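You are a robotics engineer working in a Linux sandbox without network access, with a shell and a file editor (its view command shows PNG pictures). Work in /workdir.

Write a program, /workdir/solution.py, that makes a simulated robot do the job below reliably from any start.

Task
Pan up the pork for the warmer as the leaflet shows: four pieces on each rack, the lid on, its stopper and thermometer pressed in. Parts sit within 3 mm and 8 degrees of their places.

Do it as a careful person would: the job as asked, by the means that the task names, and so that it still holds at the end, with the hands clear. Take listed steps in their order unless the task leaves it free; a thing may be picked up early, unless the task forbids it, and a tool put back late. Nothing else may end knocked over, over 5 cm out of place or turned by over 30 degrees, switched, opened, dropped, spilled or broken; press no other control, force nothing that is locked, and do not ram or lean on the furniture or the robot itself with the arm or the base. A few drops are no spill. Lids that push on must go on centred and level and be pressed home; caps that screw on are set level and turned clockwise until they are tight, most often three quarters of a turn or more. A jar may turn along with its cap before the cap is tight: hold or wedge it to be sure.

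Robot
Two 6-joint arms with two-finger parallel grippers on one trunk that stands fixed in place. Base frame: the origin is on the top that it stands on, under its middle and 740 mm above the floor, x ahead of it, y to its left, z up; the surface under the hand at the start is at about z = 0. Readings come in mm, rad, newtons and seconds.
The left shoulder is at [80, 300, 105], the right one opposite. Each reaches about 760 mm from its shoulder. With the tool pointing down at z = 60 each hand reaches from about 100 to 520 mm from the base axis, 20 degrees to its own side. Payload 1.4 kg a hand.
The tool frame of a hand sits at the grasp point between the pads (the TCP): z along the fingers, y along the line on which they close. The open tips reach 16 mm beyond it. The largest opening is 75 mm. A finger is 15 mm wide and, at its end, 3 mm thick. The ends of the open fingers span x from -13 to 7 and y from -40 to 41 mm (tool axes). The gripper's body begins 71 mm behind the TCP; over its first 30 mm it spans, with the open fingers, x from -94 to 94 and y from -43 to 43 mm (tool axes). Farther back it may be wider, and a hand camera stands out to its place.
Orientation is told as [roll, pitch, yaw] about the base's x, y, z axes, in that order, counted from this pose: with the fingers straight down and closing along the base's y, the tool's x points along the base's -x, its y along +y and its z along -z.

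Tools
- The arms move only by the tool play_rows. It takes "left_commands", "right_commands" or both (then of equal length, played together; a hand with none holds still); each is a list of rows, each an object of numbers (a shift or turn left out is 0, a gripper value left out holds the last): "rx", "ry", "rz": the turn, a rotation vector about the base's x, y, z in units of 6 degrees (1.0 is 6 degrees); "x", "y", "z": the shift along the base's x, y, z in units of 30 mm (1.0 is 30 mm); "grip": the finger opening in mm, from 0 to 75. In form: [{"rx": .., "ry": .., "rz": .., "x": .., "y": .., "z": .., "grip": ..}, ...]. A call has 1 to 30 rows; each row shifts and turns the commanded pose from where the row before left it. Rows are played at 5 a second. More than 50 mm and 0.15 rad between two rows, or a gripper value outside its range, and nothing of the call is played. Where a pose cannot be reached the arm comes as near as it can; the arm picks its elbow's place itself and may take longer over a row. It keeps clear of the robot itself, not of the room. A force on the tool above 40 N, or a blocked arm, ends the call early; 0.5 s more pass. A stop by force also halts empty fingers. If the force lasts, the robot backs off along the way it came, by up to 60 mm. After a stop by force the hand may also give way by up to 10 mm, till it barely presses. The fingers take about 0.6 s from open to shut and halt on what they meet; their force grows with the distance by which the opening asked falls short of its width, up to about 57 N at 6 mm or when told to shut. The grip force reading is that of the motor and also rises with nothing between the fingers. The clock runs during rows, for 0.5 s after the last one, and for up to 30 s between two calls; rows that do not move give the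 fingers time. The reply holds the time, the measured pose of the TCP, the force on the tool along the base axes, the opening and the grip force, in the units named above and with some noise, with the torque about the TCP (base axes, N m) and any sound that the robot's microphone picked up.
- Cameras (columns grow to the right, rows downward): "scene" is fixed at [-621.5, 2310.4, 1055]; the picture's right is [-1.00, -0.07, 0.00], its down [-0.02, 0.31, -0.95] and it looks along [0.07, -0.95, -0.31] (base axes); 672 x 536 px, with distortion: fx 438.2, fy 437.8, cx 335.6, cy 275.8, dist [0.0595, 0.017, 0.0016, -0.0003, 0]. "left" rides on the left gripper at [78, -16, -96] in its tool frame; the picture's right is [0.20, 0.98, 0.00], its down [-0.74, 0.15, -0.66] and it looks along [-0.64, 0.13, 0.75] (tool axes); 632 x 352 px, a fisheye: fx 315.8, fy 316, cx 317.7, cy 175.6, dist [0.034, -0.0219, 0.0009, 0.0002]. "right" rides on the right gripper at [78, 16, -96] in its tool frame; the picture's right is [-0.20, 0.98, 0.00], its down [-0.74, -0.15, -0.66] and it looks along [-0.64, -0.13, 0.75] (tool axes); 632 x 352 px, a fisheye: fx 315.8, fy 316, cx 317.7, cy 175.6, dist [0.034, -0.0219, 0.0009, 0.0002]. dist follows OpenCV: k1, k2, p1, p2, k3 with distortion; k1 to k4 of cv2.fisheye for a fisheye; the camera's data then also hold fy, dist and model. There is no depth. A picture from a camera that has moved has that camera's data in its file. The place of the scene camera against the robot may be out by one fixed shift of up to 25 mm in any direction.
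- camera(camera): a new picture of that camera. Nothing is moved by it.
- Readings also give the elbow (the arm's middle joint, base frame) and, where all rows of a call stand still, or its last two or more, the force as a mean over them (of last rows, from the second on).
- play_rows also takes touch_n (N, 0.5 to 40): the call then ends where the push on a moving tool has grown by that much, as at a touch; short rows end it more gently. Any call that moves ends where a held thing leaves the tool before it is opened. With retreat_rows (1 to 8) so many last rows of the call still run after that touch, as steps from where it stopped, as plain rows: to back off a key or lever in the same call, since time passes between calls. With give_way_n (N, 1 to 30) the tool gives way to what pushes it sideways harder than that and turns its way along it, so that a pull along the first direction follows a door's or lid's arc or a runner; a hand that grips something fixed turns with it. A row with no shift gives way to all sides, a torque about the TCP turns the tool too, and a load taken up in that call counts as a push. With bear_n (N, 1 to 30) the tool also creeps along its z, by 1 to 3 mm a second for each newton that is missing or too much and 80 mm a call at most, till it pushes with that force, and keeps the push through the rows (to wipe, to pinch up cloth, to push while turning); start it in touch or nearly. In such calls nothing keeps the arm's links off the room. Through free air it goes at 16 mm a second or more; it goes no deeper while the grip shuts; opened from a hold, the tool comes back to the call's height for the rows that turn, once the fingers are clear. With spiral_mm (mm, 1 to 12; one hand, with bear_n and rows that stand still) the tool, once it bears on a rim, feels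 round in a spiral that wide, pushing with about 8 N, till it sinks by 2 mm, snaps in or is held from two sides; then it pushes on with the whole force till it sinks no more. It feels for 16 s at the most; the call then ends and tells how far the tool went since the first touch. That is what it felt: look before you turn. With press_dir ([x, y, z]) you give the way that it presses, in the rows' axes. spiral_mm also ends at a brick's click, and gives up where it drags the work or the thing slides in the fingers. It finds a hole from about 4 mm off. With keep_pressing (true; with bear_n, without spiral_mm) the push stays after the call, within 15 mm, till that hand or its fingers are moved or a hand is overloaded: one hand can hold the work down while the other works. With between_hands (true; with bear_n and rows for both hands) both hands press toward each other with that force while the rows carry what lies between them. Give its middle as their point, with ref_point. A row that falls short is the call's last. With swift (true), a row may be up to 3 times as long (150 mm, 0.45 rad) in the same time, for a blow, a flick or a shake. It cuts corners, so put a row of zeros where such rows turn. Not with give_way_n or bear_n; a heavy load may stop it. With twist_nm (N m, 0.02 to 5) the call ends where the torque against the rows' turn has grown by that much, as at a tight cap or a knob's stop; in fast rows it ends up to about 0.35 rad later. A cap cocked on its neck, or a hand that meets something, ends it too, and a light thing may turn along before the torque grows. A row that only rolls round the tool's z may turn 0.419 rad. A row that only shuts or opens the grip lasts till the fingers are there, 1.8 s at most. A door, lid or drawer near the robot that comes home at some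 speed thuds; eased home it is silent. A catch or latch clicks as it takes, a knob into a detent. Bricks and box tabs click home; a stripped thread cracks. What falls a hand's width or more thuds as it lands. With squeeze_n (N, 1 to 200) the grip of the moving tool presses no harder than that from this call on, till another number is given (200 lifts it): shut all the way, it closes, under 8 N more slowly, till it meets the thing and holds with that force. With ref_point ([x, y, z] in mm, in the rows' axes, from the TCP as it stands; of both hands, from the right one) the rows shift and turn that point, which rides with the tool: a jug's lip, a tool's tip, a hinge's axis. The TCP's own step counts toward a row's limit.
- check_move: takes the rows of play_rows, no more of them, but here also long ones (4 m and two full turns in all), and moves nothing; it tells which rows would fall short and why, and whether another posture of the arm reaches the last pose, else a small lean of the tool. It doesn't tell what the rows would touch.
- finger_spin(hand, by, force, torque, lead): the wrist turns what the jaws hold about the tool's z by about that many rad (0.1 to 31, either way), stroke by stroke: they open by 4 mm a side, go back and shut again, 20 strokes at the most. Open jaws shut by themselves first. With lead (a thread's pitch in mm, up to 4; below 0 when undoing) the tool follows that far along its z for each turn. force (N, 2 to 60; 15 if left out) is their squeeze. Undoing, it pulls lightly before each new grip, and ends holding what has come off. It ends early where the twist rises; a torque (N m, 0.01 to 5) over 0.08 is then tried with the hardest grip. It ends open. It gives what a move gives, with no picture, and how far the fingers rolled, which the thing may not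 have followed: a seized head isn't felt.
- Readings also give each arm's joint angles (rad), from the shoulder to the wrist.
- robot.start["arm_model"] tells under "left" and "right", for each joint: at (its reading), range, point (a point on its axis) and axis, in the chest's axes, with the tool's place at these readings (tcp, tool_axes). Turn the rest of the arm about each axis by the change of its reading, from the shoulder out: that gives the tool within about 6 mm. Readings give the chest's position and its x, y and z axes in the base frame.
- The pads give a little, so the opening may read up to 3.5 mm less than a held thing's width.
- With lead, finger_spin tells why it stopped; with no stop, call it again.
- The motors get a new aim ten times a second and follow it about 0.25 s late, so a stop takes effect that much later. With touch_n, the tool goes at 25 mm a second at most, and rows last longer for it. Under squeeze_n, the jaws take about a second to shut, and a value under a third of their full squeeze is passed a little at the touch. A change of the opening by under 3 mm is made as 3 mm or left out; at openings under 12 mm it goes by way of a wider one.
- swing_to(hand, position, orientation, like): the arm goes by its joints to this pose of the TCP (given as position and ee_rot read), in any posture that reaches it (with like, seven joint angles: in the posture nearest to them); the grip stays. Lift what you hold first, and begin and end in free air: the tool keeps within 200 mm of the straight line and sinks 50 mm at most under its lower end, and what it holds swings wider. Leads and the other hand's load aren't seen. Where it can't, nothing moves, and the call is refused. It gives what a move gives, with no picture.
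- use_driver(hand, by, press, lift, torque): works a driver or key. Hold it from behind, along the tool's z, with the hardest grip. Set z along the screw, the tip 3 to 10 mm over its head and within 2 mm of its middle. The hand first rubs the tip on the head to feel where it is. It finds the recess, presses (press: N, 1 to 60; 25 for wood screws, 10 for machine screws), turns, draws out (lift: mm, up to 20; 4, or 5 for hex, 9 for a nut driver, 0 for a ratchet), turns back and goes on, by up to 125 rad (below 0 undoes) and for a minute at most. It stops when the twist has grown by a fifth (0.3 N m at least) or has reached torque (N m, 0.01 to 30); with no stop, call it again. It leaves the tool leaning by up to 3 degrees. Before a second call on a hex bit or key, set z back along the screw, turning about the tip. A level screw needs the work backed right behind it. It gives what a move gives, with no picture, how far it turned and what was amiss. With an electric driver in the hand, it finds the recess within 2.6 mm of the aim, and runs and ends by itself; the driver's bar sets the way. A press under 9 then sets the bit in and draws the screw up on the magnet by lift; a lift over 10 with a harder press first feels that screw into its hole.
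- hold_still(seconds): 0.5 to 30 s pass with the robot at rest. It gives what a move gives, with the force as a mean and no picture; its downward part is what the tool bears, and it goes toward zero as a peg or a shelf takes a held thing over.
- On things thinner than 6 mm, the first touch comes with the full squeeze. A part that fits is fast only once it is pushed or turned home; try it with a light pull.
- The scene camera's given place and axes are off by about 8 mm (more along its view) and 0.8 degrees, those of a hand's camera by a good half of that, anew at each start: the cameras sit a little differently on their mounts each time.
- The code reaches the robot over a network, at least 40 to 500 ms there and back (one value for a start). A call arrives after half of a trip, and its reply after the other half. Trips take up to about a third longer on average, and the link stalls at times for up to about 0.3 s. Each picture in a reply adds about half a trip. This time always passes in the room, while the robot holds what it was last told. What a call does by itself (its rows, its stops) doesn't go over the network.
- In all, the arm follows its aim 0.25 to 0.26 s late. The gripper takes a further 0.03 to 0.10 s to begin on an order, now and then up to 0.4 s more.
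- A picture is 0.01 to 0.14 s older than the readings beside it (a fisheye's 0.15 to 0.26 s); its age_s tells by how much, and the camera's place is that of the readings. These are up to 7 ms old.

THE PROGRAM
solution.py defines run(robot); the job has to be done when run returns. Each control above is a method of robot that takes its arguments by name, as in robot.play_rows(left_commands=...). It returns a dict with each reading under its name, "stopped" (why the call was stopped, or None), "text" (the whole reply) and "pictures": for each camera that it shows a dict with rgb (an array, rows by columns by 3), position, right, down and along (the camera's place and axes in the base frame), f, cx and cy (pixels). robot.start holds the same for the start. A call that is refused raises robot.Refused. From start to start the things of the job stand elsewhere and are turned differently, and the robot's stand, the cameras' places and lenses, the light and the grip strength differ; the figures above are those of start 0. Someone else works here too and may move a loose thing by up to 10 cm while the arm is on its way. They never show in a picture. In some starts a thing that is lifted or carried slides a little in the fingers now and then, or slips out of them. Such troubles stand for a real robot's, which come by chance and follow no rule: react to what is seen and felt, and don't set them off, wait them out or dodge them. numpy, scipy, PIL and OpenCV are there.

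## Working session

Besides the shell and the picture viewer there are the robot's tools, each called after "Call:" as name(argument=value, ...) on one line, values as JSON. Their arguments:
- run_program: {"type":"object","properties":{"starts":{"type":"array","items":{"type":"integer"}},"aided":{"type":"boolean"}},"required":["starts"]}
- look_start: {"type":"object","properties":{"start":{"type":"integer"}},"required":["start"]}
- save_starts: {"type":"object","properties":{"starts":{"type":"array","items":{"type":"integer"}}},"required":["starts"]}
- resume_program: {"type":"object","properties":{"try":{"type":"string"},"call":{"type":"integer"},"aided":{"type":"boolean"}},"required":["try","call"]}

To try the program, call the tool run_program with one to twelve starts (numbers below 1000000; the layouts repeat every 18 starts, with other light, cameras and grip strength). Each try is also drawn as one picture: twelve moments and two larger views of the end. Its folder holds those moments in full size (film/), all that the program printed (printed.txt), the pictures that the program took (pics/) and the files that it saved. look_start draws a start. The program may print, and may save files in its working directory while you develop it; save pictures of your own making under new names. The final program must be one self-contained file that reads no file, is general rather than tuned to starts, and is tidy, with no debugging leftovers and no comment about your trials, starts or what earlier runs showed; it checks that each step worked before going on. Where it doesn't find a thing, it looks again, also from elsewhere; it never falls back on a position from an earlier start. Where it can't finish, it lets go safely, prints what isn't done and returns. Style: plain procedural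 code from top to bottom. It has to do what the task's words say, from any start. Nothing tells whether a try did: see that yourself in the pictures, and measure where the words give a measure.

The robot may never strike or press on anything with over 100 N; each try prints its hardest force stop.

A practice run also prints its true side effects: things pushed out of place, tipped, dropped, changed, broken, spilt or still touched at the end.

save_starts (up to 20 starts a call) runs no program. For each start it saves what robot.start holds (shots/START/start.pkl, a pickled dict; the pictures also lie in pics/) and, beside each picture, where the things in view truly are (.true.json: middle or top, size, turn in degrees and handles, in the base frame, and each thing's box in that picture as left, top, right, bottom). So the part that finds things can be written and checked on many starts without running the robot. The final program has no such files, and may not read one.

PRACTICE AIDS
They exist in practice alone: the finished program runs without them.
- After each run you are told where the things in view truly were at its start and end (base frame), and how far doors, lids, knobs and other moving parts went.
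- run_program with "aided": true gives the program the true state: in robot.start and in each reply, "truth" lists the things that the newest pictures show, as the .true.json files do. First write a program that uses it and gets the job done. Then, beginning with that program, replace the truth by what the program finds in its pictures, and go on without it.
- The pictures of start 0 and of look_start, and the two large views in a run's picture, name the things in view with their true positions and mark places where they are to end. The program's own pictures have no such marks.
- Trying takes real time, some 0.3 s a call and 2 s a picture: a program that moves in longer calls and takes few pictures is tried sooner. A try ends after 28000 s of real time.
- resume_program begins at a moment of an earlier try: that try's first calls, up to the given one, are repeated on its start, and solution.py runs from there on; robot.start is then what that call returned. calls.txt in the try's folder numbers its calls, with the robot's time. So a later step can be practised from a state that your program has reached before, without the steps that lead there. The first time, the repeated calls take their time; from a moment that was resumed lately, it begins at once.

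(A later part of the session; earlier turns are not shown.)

```bash
cd /workdir; wc -l src/*.py; cat dev/mk.sh; cat src/a_base.py src/b_models.py
```

```text
   179 src/a_base.py
   149 src/b_models.py
   169 src/c_fit.py
    72 src/d_search.py
   277 src/e_filter.py
   167 src/f_find.py
    61 src/f_roll.py
   122 src/g_space.py
   137 src/h_move.py
   261 src/i_look.py
   254 src/j_plan.py
   224 src/k_handle.py
    99 src/l_job.py
  2171 total
#!/bin/bash
# [MODE=x] mk.sh [run call] : development build;  mk.sh final : clean build
cd /workdir
cat src/[a-y]_*.py > solution.py
[ "$1" = final ] && exit
cat dev/shim.py >> solution.py
[ -n "$1" ] && sed -i "s|^_RESUME = None|_RESUME = ('/workdir/runs/$1', $2)|" solution.py
[ -n "$CAP" ] && sed -i "s|^_CAP = .*|_CAP = $CAP|" solution.py
[ -n "$MODE" ] && sed -i "s|^_MODE = None|_MODE = '$MODE'|" solution.py
python3 -c "import solution"
"""Pan up the pork: two racks with four pieces each, then the lid, its stopper and its thermometer.

Lengths are in mm and poses are 4 x 4 matrices in the frame of the table.  The hand cameras fit
models of the parts; one Kalman filter holds the poses of the parts and the errors of both arms.
"""
import re
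from contextlib import suppress
from itertools import chain, islice, product

import cv2
import numpy as np
from scipy.sparse.csgraph import dijkstra
from scipy.spatial.transform import Rotation


class Record:
    """A bag of named values."""

    def __init__(self, **values):
        vars(self).update(values)


class Setback(Exception):
    """A step went wrong in a way that a fresh look and another try may mend."""


# ------------------------------------------------------------------ poses

UP = np.array([0.0, 0.0, 1.0])
DEG = np.pi / 180


def shift(x=0.0, y=0.0, z=0.0):
    pose = np.eye(4)
    pose[:3, 3] = x, y, z
    return pose


def turn(axis, angle):
    """Rotation about axis 0, 1 or 2; an array of angles gives a stack of poses."""
    angle = np.asarray(angle, float)
    pose = np.zeros(angle.shape + (4, 4))
    i, j = (axis + 1) % 3, (axis + 2) % 3
    pose[..., axis, axis] = pose[..., 3, 3] = 1
    pose[..., i, i] = pose[..., j, j] = np.cos(angle)
    pose[..., j, i] = np.sin(angle)
    pose[..., i, j] = -np.sin(angle)
    return pose


def inverse(pose):
    return np.linalg.inv(pose)


def carry(pose, points):
    return points @ np.swapaxes(pose[..., :3, :3], -1, -2) + pose[..., None, :3, 3]


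def nudge(pose, step):
    """Shift a pose by step[:3] and turn it about its own origin by the rotation vector step[3:]."""
    moved = pose.copy()
    moved[:3, :3] = cv2.Rodrigues(np.array(step[3:], float))[0] @ pose[:3, :3]
    moved[:3, 3] += step[:3]
    return moved


def difference(pose, origin):
    """The step that nudges origin to pose."""
    rotation = Rotation.from_matrix(pose[:3, :3] @ origin[:3, :3].T)
    return np.r_[pose[:3, 3] - origin[:3, 3], rotation.as_rotvec()]


def heading(pose):
    return np.arctan2(pose[1, 0], pose[0, 0])


def length(vectors):
    return np.sqrt(np.sum(np.square(vectors), axis=-1))


def unit(vectors):
    return vectors / (length(vectors)[..., None] + 1e-9)


# ------------------------------------------------------------------ arms

SIDE = {"left": 1.0, "right": -1.0}
JOINT_LOW = np.array([-2.583, -1.536, 0.40, -1.536, 0.25, -2.059])
JOINT_HIGH = np.array([3.019, 2.059, 3.054, 1.536, 2.89, 2.059])
UPPER_ARM, FOREARM, ELBOW_BEND = 264.0, np.hypot(60, 245), np.arctan2(60, 245)
TCP_FROM_WRIST = np.array([44.0, 0.0, 166.3])
FINGERS_DOWN = turn(1, np.pi)


def mount(hand):
    return shift(60, 300 * SIDE[hand], 105)


def links(hand, joints):
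    """Frames of the six links and of the tool, for one set of joint angles or a stack of them."""
    side, q = SIDE[hand], np.moveaxis(np.asarray(joints, float), -1, 0)
    frames = [mount(hand) @ turn(2, -side * q[0])]
    for step in (shift(20) @ turn(1, q[1]), shift(z=UPPER_ARM) @ turn(1, q[2]),
                 shift(-60, 0, 245) @ turn(1, q[3]), shift(z=74) @ turn(0, side * (np.pi / 2 - q[4])),
                 turn(2, -side * q[5]), shift(*TCP_FROM_WRIST)):
        frames.append(frames[-1] @ step)
    return np.stack(frames, -3)


def solve_joints(hand, tool):
    """Joint angles for tool poses; NaN where the wrist is out of reach."""
    side = SIDE[hand]
    wrist = tool[..., :3, 3] - tool[..., :3, :3] @ TCP_FROM_WRIST - mount(hand)[:3, 3]
    azimuth = np.arctan2(wrist[..., 1], wrist[..., 0])
    local = turn(2, -azimuth) @ tool
    pitch = np.arctan2(local[..., 0, 2], local[..., 2, 2]) % (2 * np.pi)
    swing = np.arcsin(np.clip(-local[..., 1, 2], -1, 1))
    rest = turn(0, -swing) @ turn(1, -pitch) @ local
    out = np.hypot(wrist[..., 0], wrist[..., 1]) - 20 - 74 * np.sin(pitch)
    rise = wrist[..., 2] - 74 * np.cos(pitch)
    cosine = (out ** 2 + rise ** 2 - UPPER_ARM ** 2 - FOREARM ** 2) / (2 * UPPER_ARM * FOREARM)
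    bend = np.arccos(np.where(np.abs(cosine) < 1, cosine, np.nan))
    shoulder = np.arctan2(out, rise) - np.arctan2(FOREARM * np.sin(bend), UPPER_ARM + FOREARM * np.cos(bend))
    elbow = bend + ELBOW_BEND
    return np.stack([-side * azimuth, shoulder, elbow, pitch - shoulder - elbow, np.pi / 2 - side * swing,
                     -side * np.arctan2(rest[..., 1, 0], rest[..., 0, 0])], -1)


def joint_room(joints):
    """Angle left to the nearest joint limit; negative where there is no solution."""
    return np.nan_to_num(np.minimum(joints - JOINT_LOW, JOINT_HIGH - joints).min(-1), nan=-1.0)


def joint_axes(hand, frames):
    side = SIDE[hand]
    return np.stack([frames[..., link, :3, axis] * sign for link, (axis, sign) in
                     enumerate([(2, -side), (1, 1), (1, 1), (1, 1), (0, -side), (2, -side)])], -2)


def weight_torques(hand, frames, load=0.0):
    """Torque in N m that the arm's own weight and a load in kg put on each joint."""
    origins = frames[..., :3, 3]
    along = frames[..., 6, :3, 2]
    masses = [(1, 1.47, (origins[..., 1, :] + origins[..., 2, :]) / 2),
              (2, 0.98, (origins[..., 2, :] + origins[..., 3, :]) / 2),
              (3, 0.46, (origins[..., 3, :] + origins[..., 4, :]) / 2),
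              (4, 0.35, origins[..., 4, :] + 10 * along),
              (5, 0.60, origins[..., 4, :] + 80 * along), (5, load, origins[..., 6, :])]
    axes, torques = joint_axes(hand, frames), np.zeros(frames.shape[:-3] + (6,))
    for link, mass, centre in masses:
        lever = centre[..., None, :] - origins[..., :link + 1, :]
        torques[..., :link + 1] += 9.81e-3 * mass * (lever[..., 0] * axes[..., :link + 1, 1]
                                                     - lever[..., 1] * axes[..., :link + 1, 0])
    return torques


# ------------------------------------------------------------------ cameras

FOCAL, CENTRE = np.array([315.8, 316.0]), np.array([317.7, 175.6])
DISTORTION = (0.034, -0.0219, 0.0009, 0.0002)
WIDTH, HEIGHT = 632, 352


def camera_mount(hand):
    side = SIDE[hand]
    axes = [[0.2028 * side, 0.9792, 0], [-0.7386, 0.1529 * side, -0.6566], [-0.643, 0.1332 * side, 0.7542]]
    pose = shift(78, -16.2 * side, -96.3)
    pose[:3, :3] = Rotation.from_matrix(np.transpose(axes)).as_matrix()
    return pose


def project(points):
    """Pixels of points given in the frame of a hand camera."""
    radius = np.hypot(points[..., 0], points[..., 1]) + 1e-9
    angle = np.minimum(np.arctan2(radius, points[..., 2]), 1.5)
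    bent = angle * np.polyval(DISTORTION[::-1] + (1.0,), angle ** 2)
    return CENTRE + FOCAL * points[..., :2] * (bent / radius)[..., None]


# ------------------------------------------------------------------ models of the things

GREY, MEAT, RED, BLUE, MOTTLE = range(5)


def strip(corners, spacing, radius=0.0, bright=0, face=(0, 0), up=UP, channel=GREY):
    """Edge samples along a polyline.

    A row holds the point, the tangent, the brighter side, the direction that it shows to, the radius
    if it is a bright bar, and the picture channel.  Sides count outward from a counterclockwise loop.
    """
    corners = np.array(corners, float)
    steps = np.diff(corners, axis=0)
    ends = np.r_[0, np.cumsum(length(steps))]
    count = max(round(ends[-1] / spacing), 1)
    places = (np.arange(count) + 0.5) * ends[-1] / count
    index = np.searchsorted(ends, places) - 1
    tangents = unit(steps[index])
    outward = unit(np.cross(tangents, up))
    return np.column_stack([corners[index] + (places - ends[index])[:, None] * tangents, tangents, bright * outward,
                            face[0] * outward + face[1] * np.array(up), np.full(count, radius), np.full(count, channel)])


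def loop(half_x, half_y, corner, z, x=0.0, y=0.0):
    """A closed counterclockwise rectangle with round corners."""
    arcs = []
    for quarter, signs in enumerate([(1, 1), (-1, 1), (-1, -1), (1, -1)]):
        angles = (quarter + np.linspace(0, 1, 7)) * np.pi / 2
        centre = np.multiply(signs, (half_x - corner, half_y - corner)) + (x, y)
        arcs.append(np.c_[centre + corner * np.c_[np.cos(angles), np.sin(angles)], np.full(7, z)])
    return np.vstack(arcs + [arcs[0][:1]])


def ring(radius, z, x=0.0, y=0.0):
    return loop(radius, radius, radius, z, x, y)


def slab(half_x, half_y, corner, low, high, x=0.0, y=0.0, wall=np.inf):
    """An upright solid over a rounded rectangle; hollow if a wall thickness is given."""
    return np.array([x, y, (low + high) / 2, half_x - corner, half_y - corner, (high - low) / 2, corner, wall])


def distance_to(solids, points, beyond):
    """Signed distance from points to the nearest of the (pose, slabs) solids, exact up to beyond."""
    flat = points.reshape(-1, 3)
    nearest = np.full(len(flat), beyond + 1.0)
    for pose, slabs in solids:
        local = (flat - pose[:3, 3]) @ pose[:3, :3]
        size = slabs[:, 3:6] + slabs[:, 6:7] * [1, 1, 0] + beyond
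        close = np.all((local > (slabs[:, :3] - size).min(0)) & (local < (slabs[:, :3] + size).max(0)), 1)
        if close.any():
            x, y, z = np.moveaxis(np.abs(local[close, None] - slabs[:, :3]) - slabs[:, 3:6], -1, 0)
            side = np.hypot(np.maximum(x, 0), np.maximum(y, 0)) + np.minimum(np.maximum(x, y), 0) - slabs[:, 6]
            side = np.maximum(side, -side - slabs[:, 7])
            gap = np.hypot(np.maximum(side, 0), np.maximum(z, 0)) + np.minimum(np.maximum(side, z), 0)
            nearest[close] = np.minimum(nearest[close], gap.min(1))
    return nearest.reshape(points.shape[:-1])


def tipped(bodies, degrees):
    """The pose in which these bodies touch the ground when they are tipped so far."""
    pose = turn(0, degrees * DEG)
    return shift(z=-carry(pose, np.vstack(bodies))[:, 2].min()) @ pose


def model(name, slabs, edges=(), bodies=(), toppled=(), **options):
    """A kind of thing; its origin lies on the surface that it stands on.

    slabs fill its volume, edges are its visible lines, and bodies are convex parts known by their outline.
    sketch, if given, stands in for both in the search.  twins are the moves after which it looks much the same.
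    toppled are the angles at which it comes to rest when it falls over.
    """
    traits = dict(channel=GREY, roughness=0.3, spacing=3.0, needed=0.45, period=np.pi, opaque=True, mass=0.02,
                  sketch=[], twins=[], rests=[shift()] + [tipped(bodies, degrees) for degrees in toppled])
    return Record(name=name, slabs=np.array(slabs), edges=np.vstack([np.zeros((0, 14)), *edges]), bodies=list(bodies),
                  **{**traits, **options})


def rack_model(name, deck, half_width):
    """Wires along x at the height deck, raised cross bars, a tab in the middle and four legs."""
    bars = (-133.6, -73.5, 73.5, 133.6)
    edges = [strip([(-128, y, deck), (128, y, deck)], 8 if abs(y) == 60 else 24, 1.2) for y in range(-60, 61, 12)]
    edges += [strip([(x, -56, deck + 6.9), (x, 56, deck + 6.9)], 4, 1.5) for x in bars]
    edges += [strip([(0, -22, deck + 32.3), (0, 22, deck + 32.3)], 4, 2)]
    slabs = [slab(136, 62, 0, deck - 2, deck + 1.5), slab(2, 25, 0, deck, deck + 33)]
    slabs += [slab(1.5, 62, 0, deck, deck + 8.5, x) for x in bars]
    slabs += [slab(2, 2, 0, 0, deck, x, y) for x in (-116, 116) for y in (2 - half_width, half_width - 2)]
    return model(name, slabs, edges, mass=0.15, twins=[shift(y=12 * wires) for wires in (-3, -2, -1, 1, 2, 3)])


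def lathe(*profile):
    """Corners of a round convex body from (radius, z) pairs."""
    return np.vstack([ring(radius, z) for radius, z in profile])


def skin(profile, spacing):
    """Samples all over a loaf that is given by the half length, half width and height of its contours."""
    parts = []
    for low, high in zip(profile, profile[1:]):
        _, out, up = high - low
        count = round(np.hypot(out, up) / spacing)
        for x, y, z in low + np.outer(np.arange(count) + 0.5, high - low) / count:
            parts.append(strip(loop(x, y, y, z), spacing, face=unit(np.array([up, -out]))))
    return np.vstack(parts)


PAN_FLOOR, LOW_DECK, TALL_DECK, GRATE_TOP = 4.0, 7.9, 60.4, 18.0
GROMMET_X, GROMMET_Z, HANDLE_Z = 73.5, 78.5, 105.0
PORK_BOX, PORK_AXIS = np.array([104.0, 46.0]), 21.0
PORK_PROFILE = np.array([(30, 1, 0), (41, 12, 0.3), (46, 17, 2.5), (50.3, 19.5, 10), (50.4, 20.5, 20), (44, 17.5, 32),
                         (33, 10.5, 38.6), (23, 0.5, 40)])
PAN = model("pan", [slab(158, 92, 39, 55, 60, wall=9), slab(151, 86, 34, 0, 55, wall=5), slab(145, 80, 30, 0, PAN_FLOOR)],
            [strip(loop(149.3, 83, 31, 59.8), 7, bright=1), strip(loop(157.6, 91.9, 39.7, 59.3), 7),
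             strip(loop(146.6, 81.4, 29.6, 2.2), 7, bright=1, face=(1, -0.25))], needed=0.4)
LOW_RACK = rack_model("low rack", LOW_DECK, 62.5)
TALL_RACK = rack_model("tall rack", TALL_DECK, 76)
LID = model("lid", [slab(157, 91, 39, 0, 8), slab(148, 82, 30, 8, 40), slab(145, 79, 27, 40, 68), slab(137, 71, 20, 68, 76),
                    slab(40, 6, 6, 99, 112), slab(6, 6, 6, 76, 99, -34), slab(6, 6, 6, 76, 99, 34)],
            [strip([(-24, 0, HANDLE_Z), (24, 0, HANDLE_Z)], 3, 6)]
            + [strip(ring(8, 80.2, x), 3, bright=-1, face=(1, 0.1)) for x in (-34, 34)]
            + [strip(ring(radius, z, side * GROMMET_X), spacing, bright=bright) for side, radius, z, spacing, bright in
               ((-1, 11.3, GROMMET_Z, 3, -1), (-1, 6, 77.2, 2.4, 1), (1, 9.1, GROMMET_Z, 3, -1), (1, 2.6, 77.2, 1.6, 1))],
            [loop(157, 91.2, 39.5, 5.5),
             np.vstack([loop(144.6 + more, 78.7 + more, 27 + more, z) for more, z in ((3.9, 7), (0, 59), (-2.8, 65.7), (-14, 74.7))])],
            sketch=[strip(loop(157, 91.2, 39.5, 5.5), 16), strip(loop(142, 76, 24, 66), 24), strip([(-30, 0, HANDLE_Z), (30, 0, HANDLE_Z)], 2, 6)]
            + [strip(ring(10, GROMMET_Z, x), 3, bright=-1) for x in (-GROMMET_X, GROMMET_X)], 
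            twins=[turn(2, np.pi)], spacing=7.0, needed=0.4, mass=0.45)
GRATE = model("grate", [slab(152, 140, 8, 0, 13.5), slab(149, 128, 0, 13.5, GRATE_TOP)],
              [strip([(-146, y, 17), (146, y, 17)], 20, 1.5) for y in np.linspace(-126.4, 126.4, 15)]
              + [strip(loop(151, 137.4, 4, 11.4), 8)], needed=0.35, opaque=False)
PORK = model("pork", [slab(50, 21.5, 20, 0, 28), slab(44, 16, 15, 28, 40)],
             bodies=[np.vstack([loop(x, y, y, z) for x, y, z in PORK_PROFILE[2:-1]])], skin=skin(PORK_PROFILE, 2.5),
             channel=MEAT, roughness=2.0, spacing=4.0, needed=0.4, mass=0.1)
STOPPER = model("stopper", [slab(5.3, 5.3, 5.3, 0, 8), slab(13, 13, 13, 8, 12), slab(8.5, 8.5, 8.5, 12, 28.5)],
                bodies=[lathe((4.7, 0), (5.4, 1), (5.4, 7.9)), lathe((13, 7.9), (13, 10.9), (7.7, 13)),
                        lathe((7.7, 13), (8.7, 25.9), (7.3, 27.9))], toppled=(47, 106), channel=RED, spacing=1.5, period=0.0)
THERMOMETER = model("thermometer",
                    [slab(2.2, 2.2, 2.2, 0, 21.5), slab(7.5, 7.5, 7.5, 21.5, 25.5), slab(21, 21, 21, 25.5, 38)],
                    [strip(ring(18.8, 37.7), 1, bright=-1, face=(0, 1)), strip(ring(21, 35.6), 4, face=(1, -0.5))],
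                    [lathe((2.2, 0), (2.2, 22)), lathe((7.5, 21.5), (7.5, 26)),
                     lathe((19.7, 25.5), (21, 27.6), (21, 35.5), (19.1, 37.7))],
                    sketch=[strip(ring(18.8, 37.7), 2, bright=-1)], toppled=(56,), spacing=2.0, needed=0.35, period=0.0)
HOLDER = model("holder", [slab(60, 22, 0, 0, 30), slab(81, 11, 0, 0, 5)],
               bodies=[np.vstack([loop(58.5, 20.5, 0, z) for z in (0, 30)])], channel=BLUE, roughness=1.0, needed=0.35)
LEAFLET = model("leaflet", [slab(212, 96 - z / 4, 0, z, z + 45, y=z / 4) for z in range(0, 265, 45)],
                [strip([(-210, -94, 3), (210, -94, 3), (210, 42, 265), (-210, 42, 265), (-210, -94, 3)], 12,
                       bright=-1, up=(0, -0.89, 0.46))], roughness=2.0, needed=0.35, period=2 * np.pi)
```

```bash
cd /workdir; cat src/g_space.py src/h_move.py
```

```text
# ------------------------------------------------------------------ free space

WALL_X = 768.0
TABLE = (shift(), np.array([slab(1500, 1500, 0, -500, 0)]))
WALL = (shift(WALL_X), np.array([slab(500, 1500, 0, 0, 1500, 500)]))
FIXTURES = [(shift(), np.array([slab(55, 55, 55, 0, 110), slab(32, 32, 32, 0, 900)]))]
FIXTURES += [(mount(hand), np.array([slab(100, 36, 0, -105, -98), slab(40, 40, 40, -105, 35), slab(85, 85, 85, -30, 45)])) for hand in SIDE]
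UPPER_ARM_BALLS = [(1, 0, 0, z, 36) for z in (60, 110, 160, 210)]
ARM_BALLS = ([(2, 0, 0, 0, 42)] + [(2, -60, 0, z, 34) for z in (45, 95, 145, 195, 245)]
             + [(3, 0, 0, 37, 36), (4, 0, 0, 0, 36), (5, 0, 0, 42, 32)])
LEVERS = np.array([400, 400, 350, 230, 190, 130])
MARGIN_ON_THE_WAY, BENT_ELBOW = 18.0, 0.75


def hand_balls(arm, opening):
    """Balls that fill the gripper and its camera, as rows of link, x, y, z and radius."""
    balls = [(x, y, -86, 16) for x in (-9, -32, -55, -78) for y in (-27, 0, 27)] + [(25, 0, -105, 18), (55, 0, -112, 18)]
    balls += [(*carry(arm.camera, np.array([[x, y, -12]]))[0], 13) for x in (-9, 9) for y in (-9, 9)]
    for z in (14.5, 10, 5, 0, -6, -13, -21, -30, -40, -51, -63):
        back, radius = (np.interp(-z, (-16, 10.4, 53.3), values) for values in ((-5.5, -27, -64), (1.3, 3.8, 12.7)))
        count = round((6.7 - back) / max(2 * radius, 5) + 0.5)
        balls += [(x, side * (opening / 2 + radius), z, radius) for side in (1, -1)
                  for x in np.linspace(back + radius, 6.7 - radius, count)]
    return np.insert(balls, 0, 6, axis=1)


def hull(kind):
    """Points on the edges of a thing's slabs."""
    spacing = np.clip(kind.slabs[:, 3:5].max() / 6, 8, 18)
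    return np.vstack([strip(loop(half_x + corner, half_y + corner, corner, z + side * half_z, x, y), spacing)[:, :3]
                      for x, y, z, half_x, half_y, half_z, corner, _ in kind.slabs for side in (-1, 1)])


def placed_balls(frames, balls):
    balls = np.array(balls, float)
    frames = frames[..., balls[:, 0].astype(int), :3, :]
    return np.einsum("...ij,...j->...i", frames[..., :3], balls[:, 1:4]) + frames[..., 3], balls[:, 4]


def obstacles(world, skip=None):
    return [TABLE, WALL] + FIXTURES + solids(thing for thing in world.things if thing is not skip) + world.unexplored


def other_arm(world, arm):
    return world.arms["left" if arm.hand == "right" else "right"]


def as_solid(arm):
    balls = UPPER_ARM_BALLS + ARM_BALLS + [(6, x, 0, z, 48) for x, z in ((-55, -75), (0, -75), (65, -100), (-10, -20))]
    centres, radii = placed_balls(true_links(arm, arm.joints), balls)
    return shift(), np.array([slab(r, r, r, z - r, z + r, x, y) for (x, y, z), r in zip(centres, radii)])


def clearance(arm, joints, around, opening, load=None):
    """The gap that the arm, and the points of a load in its tool frame, leave at each of these postures."""
    balls = [ARM_BALLS, hand_balls(arm, opening)]
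    if load is not None:
        balls.append(np.c_[np.full(len(load), 6), load, np.zeros(len(load))])
    gaps = []
    for batch in np.array_split(joints, len(joints) // 100 + 1):
        frames = true_links(arm, batch)
        centres, radii = placed_balls(frames, np.vstack(balls))
        gap = distance_to(around, centres, 62)
        own, own_radii = placed_balls(frames, UPPER_ARM_BALLS)
        hand = slice(len(ARM_BALLS), None)
        gap[:, hand] = np.minimum(gap[:, hand], (length(centres[:, hand, None] - own[:, None]) - own_radii).min(-1))
        gaps.append((gap - radii).min(-1))
    return np.concatenate(gaps)


def like_failures(arm, tools):
    """How much these poses of the tool resemble those in which something went wrong."""
    return sum(np.exp(-np.sum(((tools - failed)[..., :3, :] / [0.4, 0.4, 0.4, 100]) ** 2, (-2, -1))) for failed in arm.failures)


def load_of(arm):
    return carry(arm.held.grip, hull(arm.held.kind)) if arm.held else None


def route(world, arm, goal, opening):
    """Postures from the present one to goal whose straight connections are free and keep a load level."""
    around = obstacles(world, arm.held) + [as_solid(other_arm(world, arm))]
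    ends, load, opening = np.array([arm.joints, goal]), load_of(arm), max(opening, arm.opening)
    end_gaps = clearance(arm, ends, around, opening, load) - 1.5

    def tilts(joints):
        return np.arccos(np.clip((links(arm.hand, joints)[:, 6] @ arm.held.grip)[:, 2, 2], -1, 1))

    def free(joints):
        needed = np.minimum((end_gaps + 0.08 * length((joints[:, None] - ends) * LEVERS)).min(1), MARGIN_ON_THE_WAY)
        level = tilts(joints) < tilts(ends).max() + leeway * arm.held.kind.sway if arm.held else True
        return level & (clearance(arm, joints, around, opening, load) > needed)

    def connected(first, second):
        return free(np.linspace(first, second, int(length((second - first) * LEVERS) / 12) + 2)).all()

    for leeway, count, power in ((1, 400, 1), (1, 2000, 2), (2, 2000, 2), (3, 2000, 2)):
        if connected(*ends):
            return ends
        shares = np.clip(world.random.uniform(-0.3, 1.3, (count, 1)), 0, 1)
        strays = world.random.normal((0, -0.2, -0.1, 0, 0, 0), 0.35, (count, 6)) * world.random.uniform(0.2, 1.3, (count, 1))
        vias = ends[0] + shares * (ends[1] - ends[0]) + strays
        vias = vias[(joint_room(vias) > 0.08) & (vias[:, 2] > min(BENT_ELBOW, *ends[:, 2]))]
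        nodes = np.vstack([ends, vias[free(vias)][:90 * power]])
        costs, checked = (length((nodes[:, None] - nodes) * LEVERS) + 80) ** power, set()
        while len(checked) < 300:
            totals, previous = dijkstra(costs, indices=1, return_predecessors=True)
            if np.isinf(totals[0]):
                break
            path = [0]
            while path[-1] != 1:
                path.append(previous[path[-1]])
            for edge in set(zip(path, path[1:])) - checked:
                checked.add(edge)
                if not connected(*nodes[list(edge)]):
                    costs[edge] = costs[edge[::-1]] = np.inf
                    break
            else:
                return nodes[path]
    raise Setback("no free way for the " + arm.hand + " arm")


# ------------------------------------------------------------------ moves

ROW_KEYS, ROW_UNIT = ("x", "y", "z", "rx", "ry", "rz"), np.array([30, 30, 30, 6 * DEG, 6 * DEG, 6 * DEG])
PARKED = np.array([-1.3, -0.3, 1.5, 1.4, 1.57, 0.0])
STIFFNESS = np.array([80, 80, 80, 10, 10, 10])


def send(world, arm, steps, opening=None, **options):
    """Play up to 30 shifts and turns of the tool."""
    grip = {} if opening is None else {"grip": float(opening)}
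    rows = [dict(zip(ROW_KEYS, (step / ROW_UNIT).tolist()), **grip) for step in steps]
    try:
        return note(world, world.robot.play_rows(**{arm.hand + "_commands": rows}, **options))
    except world.robot.Refused as refusal:
        raise Setback(f"a move was refused: {refusal}") from refusal


def shortfall(reply):
    return max(map(float, re.findall(r"short by ([\d.]+) mm", reply["text"])), default=0.0)


def play(world, arm, steps, opening=None, **options):
    """Play shifts and turns of the tool; any stop is a setback."""
    for first in range(0, len(steps), 30):
        reply = send(world, arm, steps[first:first + 30], opening, **options)
        if reply["stopped"]:
            raise Setback(f"the {arm.hand} arm was stopped: {reply['stopped']}")
        if shortfall(reply) > 6:
            raise Setback(f"the {arm.hand} arm fell short of its goal")


def weight(arm):
    return 9.81 * arm.held.kind.mass if arm.held else 0.0


def braced(arm, joints, push=0.0):
    """The angles to command so that the soft joints stay at these under the load and a push straight down."""
    frames = true_links(arm, joints)
    per_newton = (weight_torques(arm.hand, frames, 1 / 9.81) - weight_torques(arm.hand, frames)) / STIFFNESS
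    return joints + np.multiply(push - weight(arm), per_newton)


def steps_through(arm, postures):
    tools = links(arm.hand, postures)[:, 6]
    return [difference(after, before) for before, after in zip(tools, tools[1:])]


def eased(rows):
    """Shares of a way at the ends of at least this many rows, of which the first and the last are short."""
    sizes = np.r_[0, 0.5, np.ones(max(int(np.ceil(rows)) - 1, 0)), 0.5]
    return np.cumsum(sizes) / sizes.sum()


def travel(world, arm, goal, opening=None):
    """Go to a posture by a free way."""
    if joint_room(goal) < 0:
        raise Setback(f"out of the {arm.hand} arm's reach")
    for _ in range(2):
        postures = braced(arm, route(world, arm, goal, opening or 0))
        pace, steps = (32, 0.1) if arm.held else (46, 0.14), []
        for start, end in zip(postures, postures[1:]):
            shares = np.linspace(0, 1, 40)
            bits = np.reshape(steps_through(arm, start + np.outer(shares, end - start)), (-1, 2, 3))
            rows = np.r_[0, np.cumsum((length(bits) / pace).max(1))]
            steps += steps_through(arm, start + np.outer(np.interp(eased(rows[-1]) * rows[-1], rows, shares), end - start))
        play(world, arm, steps + [np.zeros(6)], opening)
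        if length(steps_through(arm, np.array([arm.joints, goal]))[0][:3]) < 20:
            break


def step_to(arm, tool):
    """The shift and turn to command so that the tool truly gets to this pose."""
    joints = joints_for(arm, tool) - arm.slack
    if joint_room(joints) < -0.03:
        raise Setback(f"out of the {arm.hand} arm's reach")
    return steps_through(arm, braced(arm, np.array([arm.joints, joints])))[0]


def slide(world, arm, tool, pace=15.0, **options):
    """Move the tool straight to a pose, by pace mm a row; gives the step that was commanded."""
    step = step_to(arm, tool)
    shares = np.diff(eased(max(length(step[:3]) / pace, length(step[3:]) / 0.06)))
    play(world, arm, np.r_[shares, 0][:, None] * step, **options)
    return step


def settle(world, arm, tool, within=0.6):
    """Take out what friction and sag have left of a move; false, and eased off again, if something is in the way."""
    lag = np.zeros(6)
    for allowed in within * np.linspace(1, 2.6, 10):
        if length(step_to(arm, tool) * [1, 1, 0.5, 40, 40, 40]) < allowed:
            break
        slide(world, arm, tool)
        lag += step_to(arm, tool)
        if length(lag[:3]) > 11:
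            play(world, arm, [-lag / 3] * 3)
            return False
    return True


def grip(world, arm, opening, squeeze=200):
    play(world, arm, [np.zeros(6)], opening, squeeze_n=squeeze)


def take_weight(world, arm):
    """Brace the arm for the thing that it has just gripped, without moving the tool."""
    play(world, arm, steps_through(arm, braced(arm, arm.joints, np.linspace(weight(arm), 0, 3)[:, None])) + [np.zeros(6)])


def can_be_commanded(arm, postures, opening):
    """Which postures the robot accepts as an aim: those within its joints' ranges and clear of its own body."""
    return (joint_room(postures) > 0) & (clearance(arm, postures, FIXTURES, opening) > 6)


def press(world, arm, most):
    """Push straight down, harder and harder, and ease off again; true if something snapped home."""
    postures, snapped, done = braced(arm, arm.joints, np.arange(0, most + 1, 2)[:, None]), False, 0
    last = np.r_[can_be_commanded(arm, postures, arm.opening), False].argmin() - 1
    while not snapped and done < last:
        reply = send(world, arm, steps_through(arm, postures[done:min(done + 2, last) + 1]) + [np.zeros(6)])
        snapped = "snap" in reply["text"]
        if reply["stopped"]:
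            return snapped
        if shortfall(reply) > 3:
            break
        done = min(done + 2, last)
    play(world, arm, steps_through(arm, postures[np.r_[done:0:-2, 0]]) + [np.zeros(6)])
    return snapped


def make_room(world, arm):
    """Get the other arm out of this one's way."""
    other = other_arm(world, arm)
    if length((other.joints - PARKED) * LEVERS) > 40:
        travel(world, other, PARKED)
```

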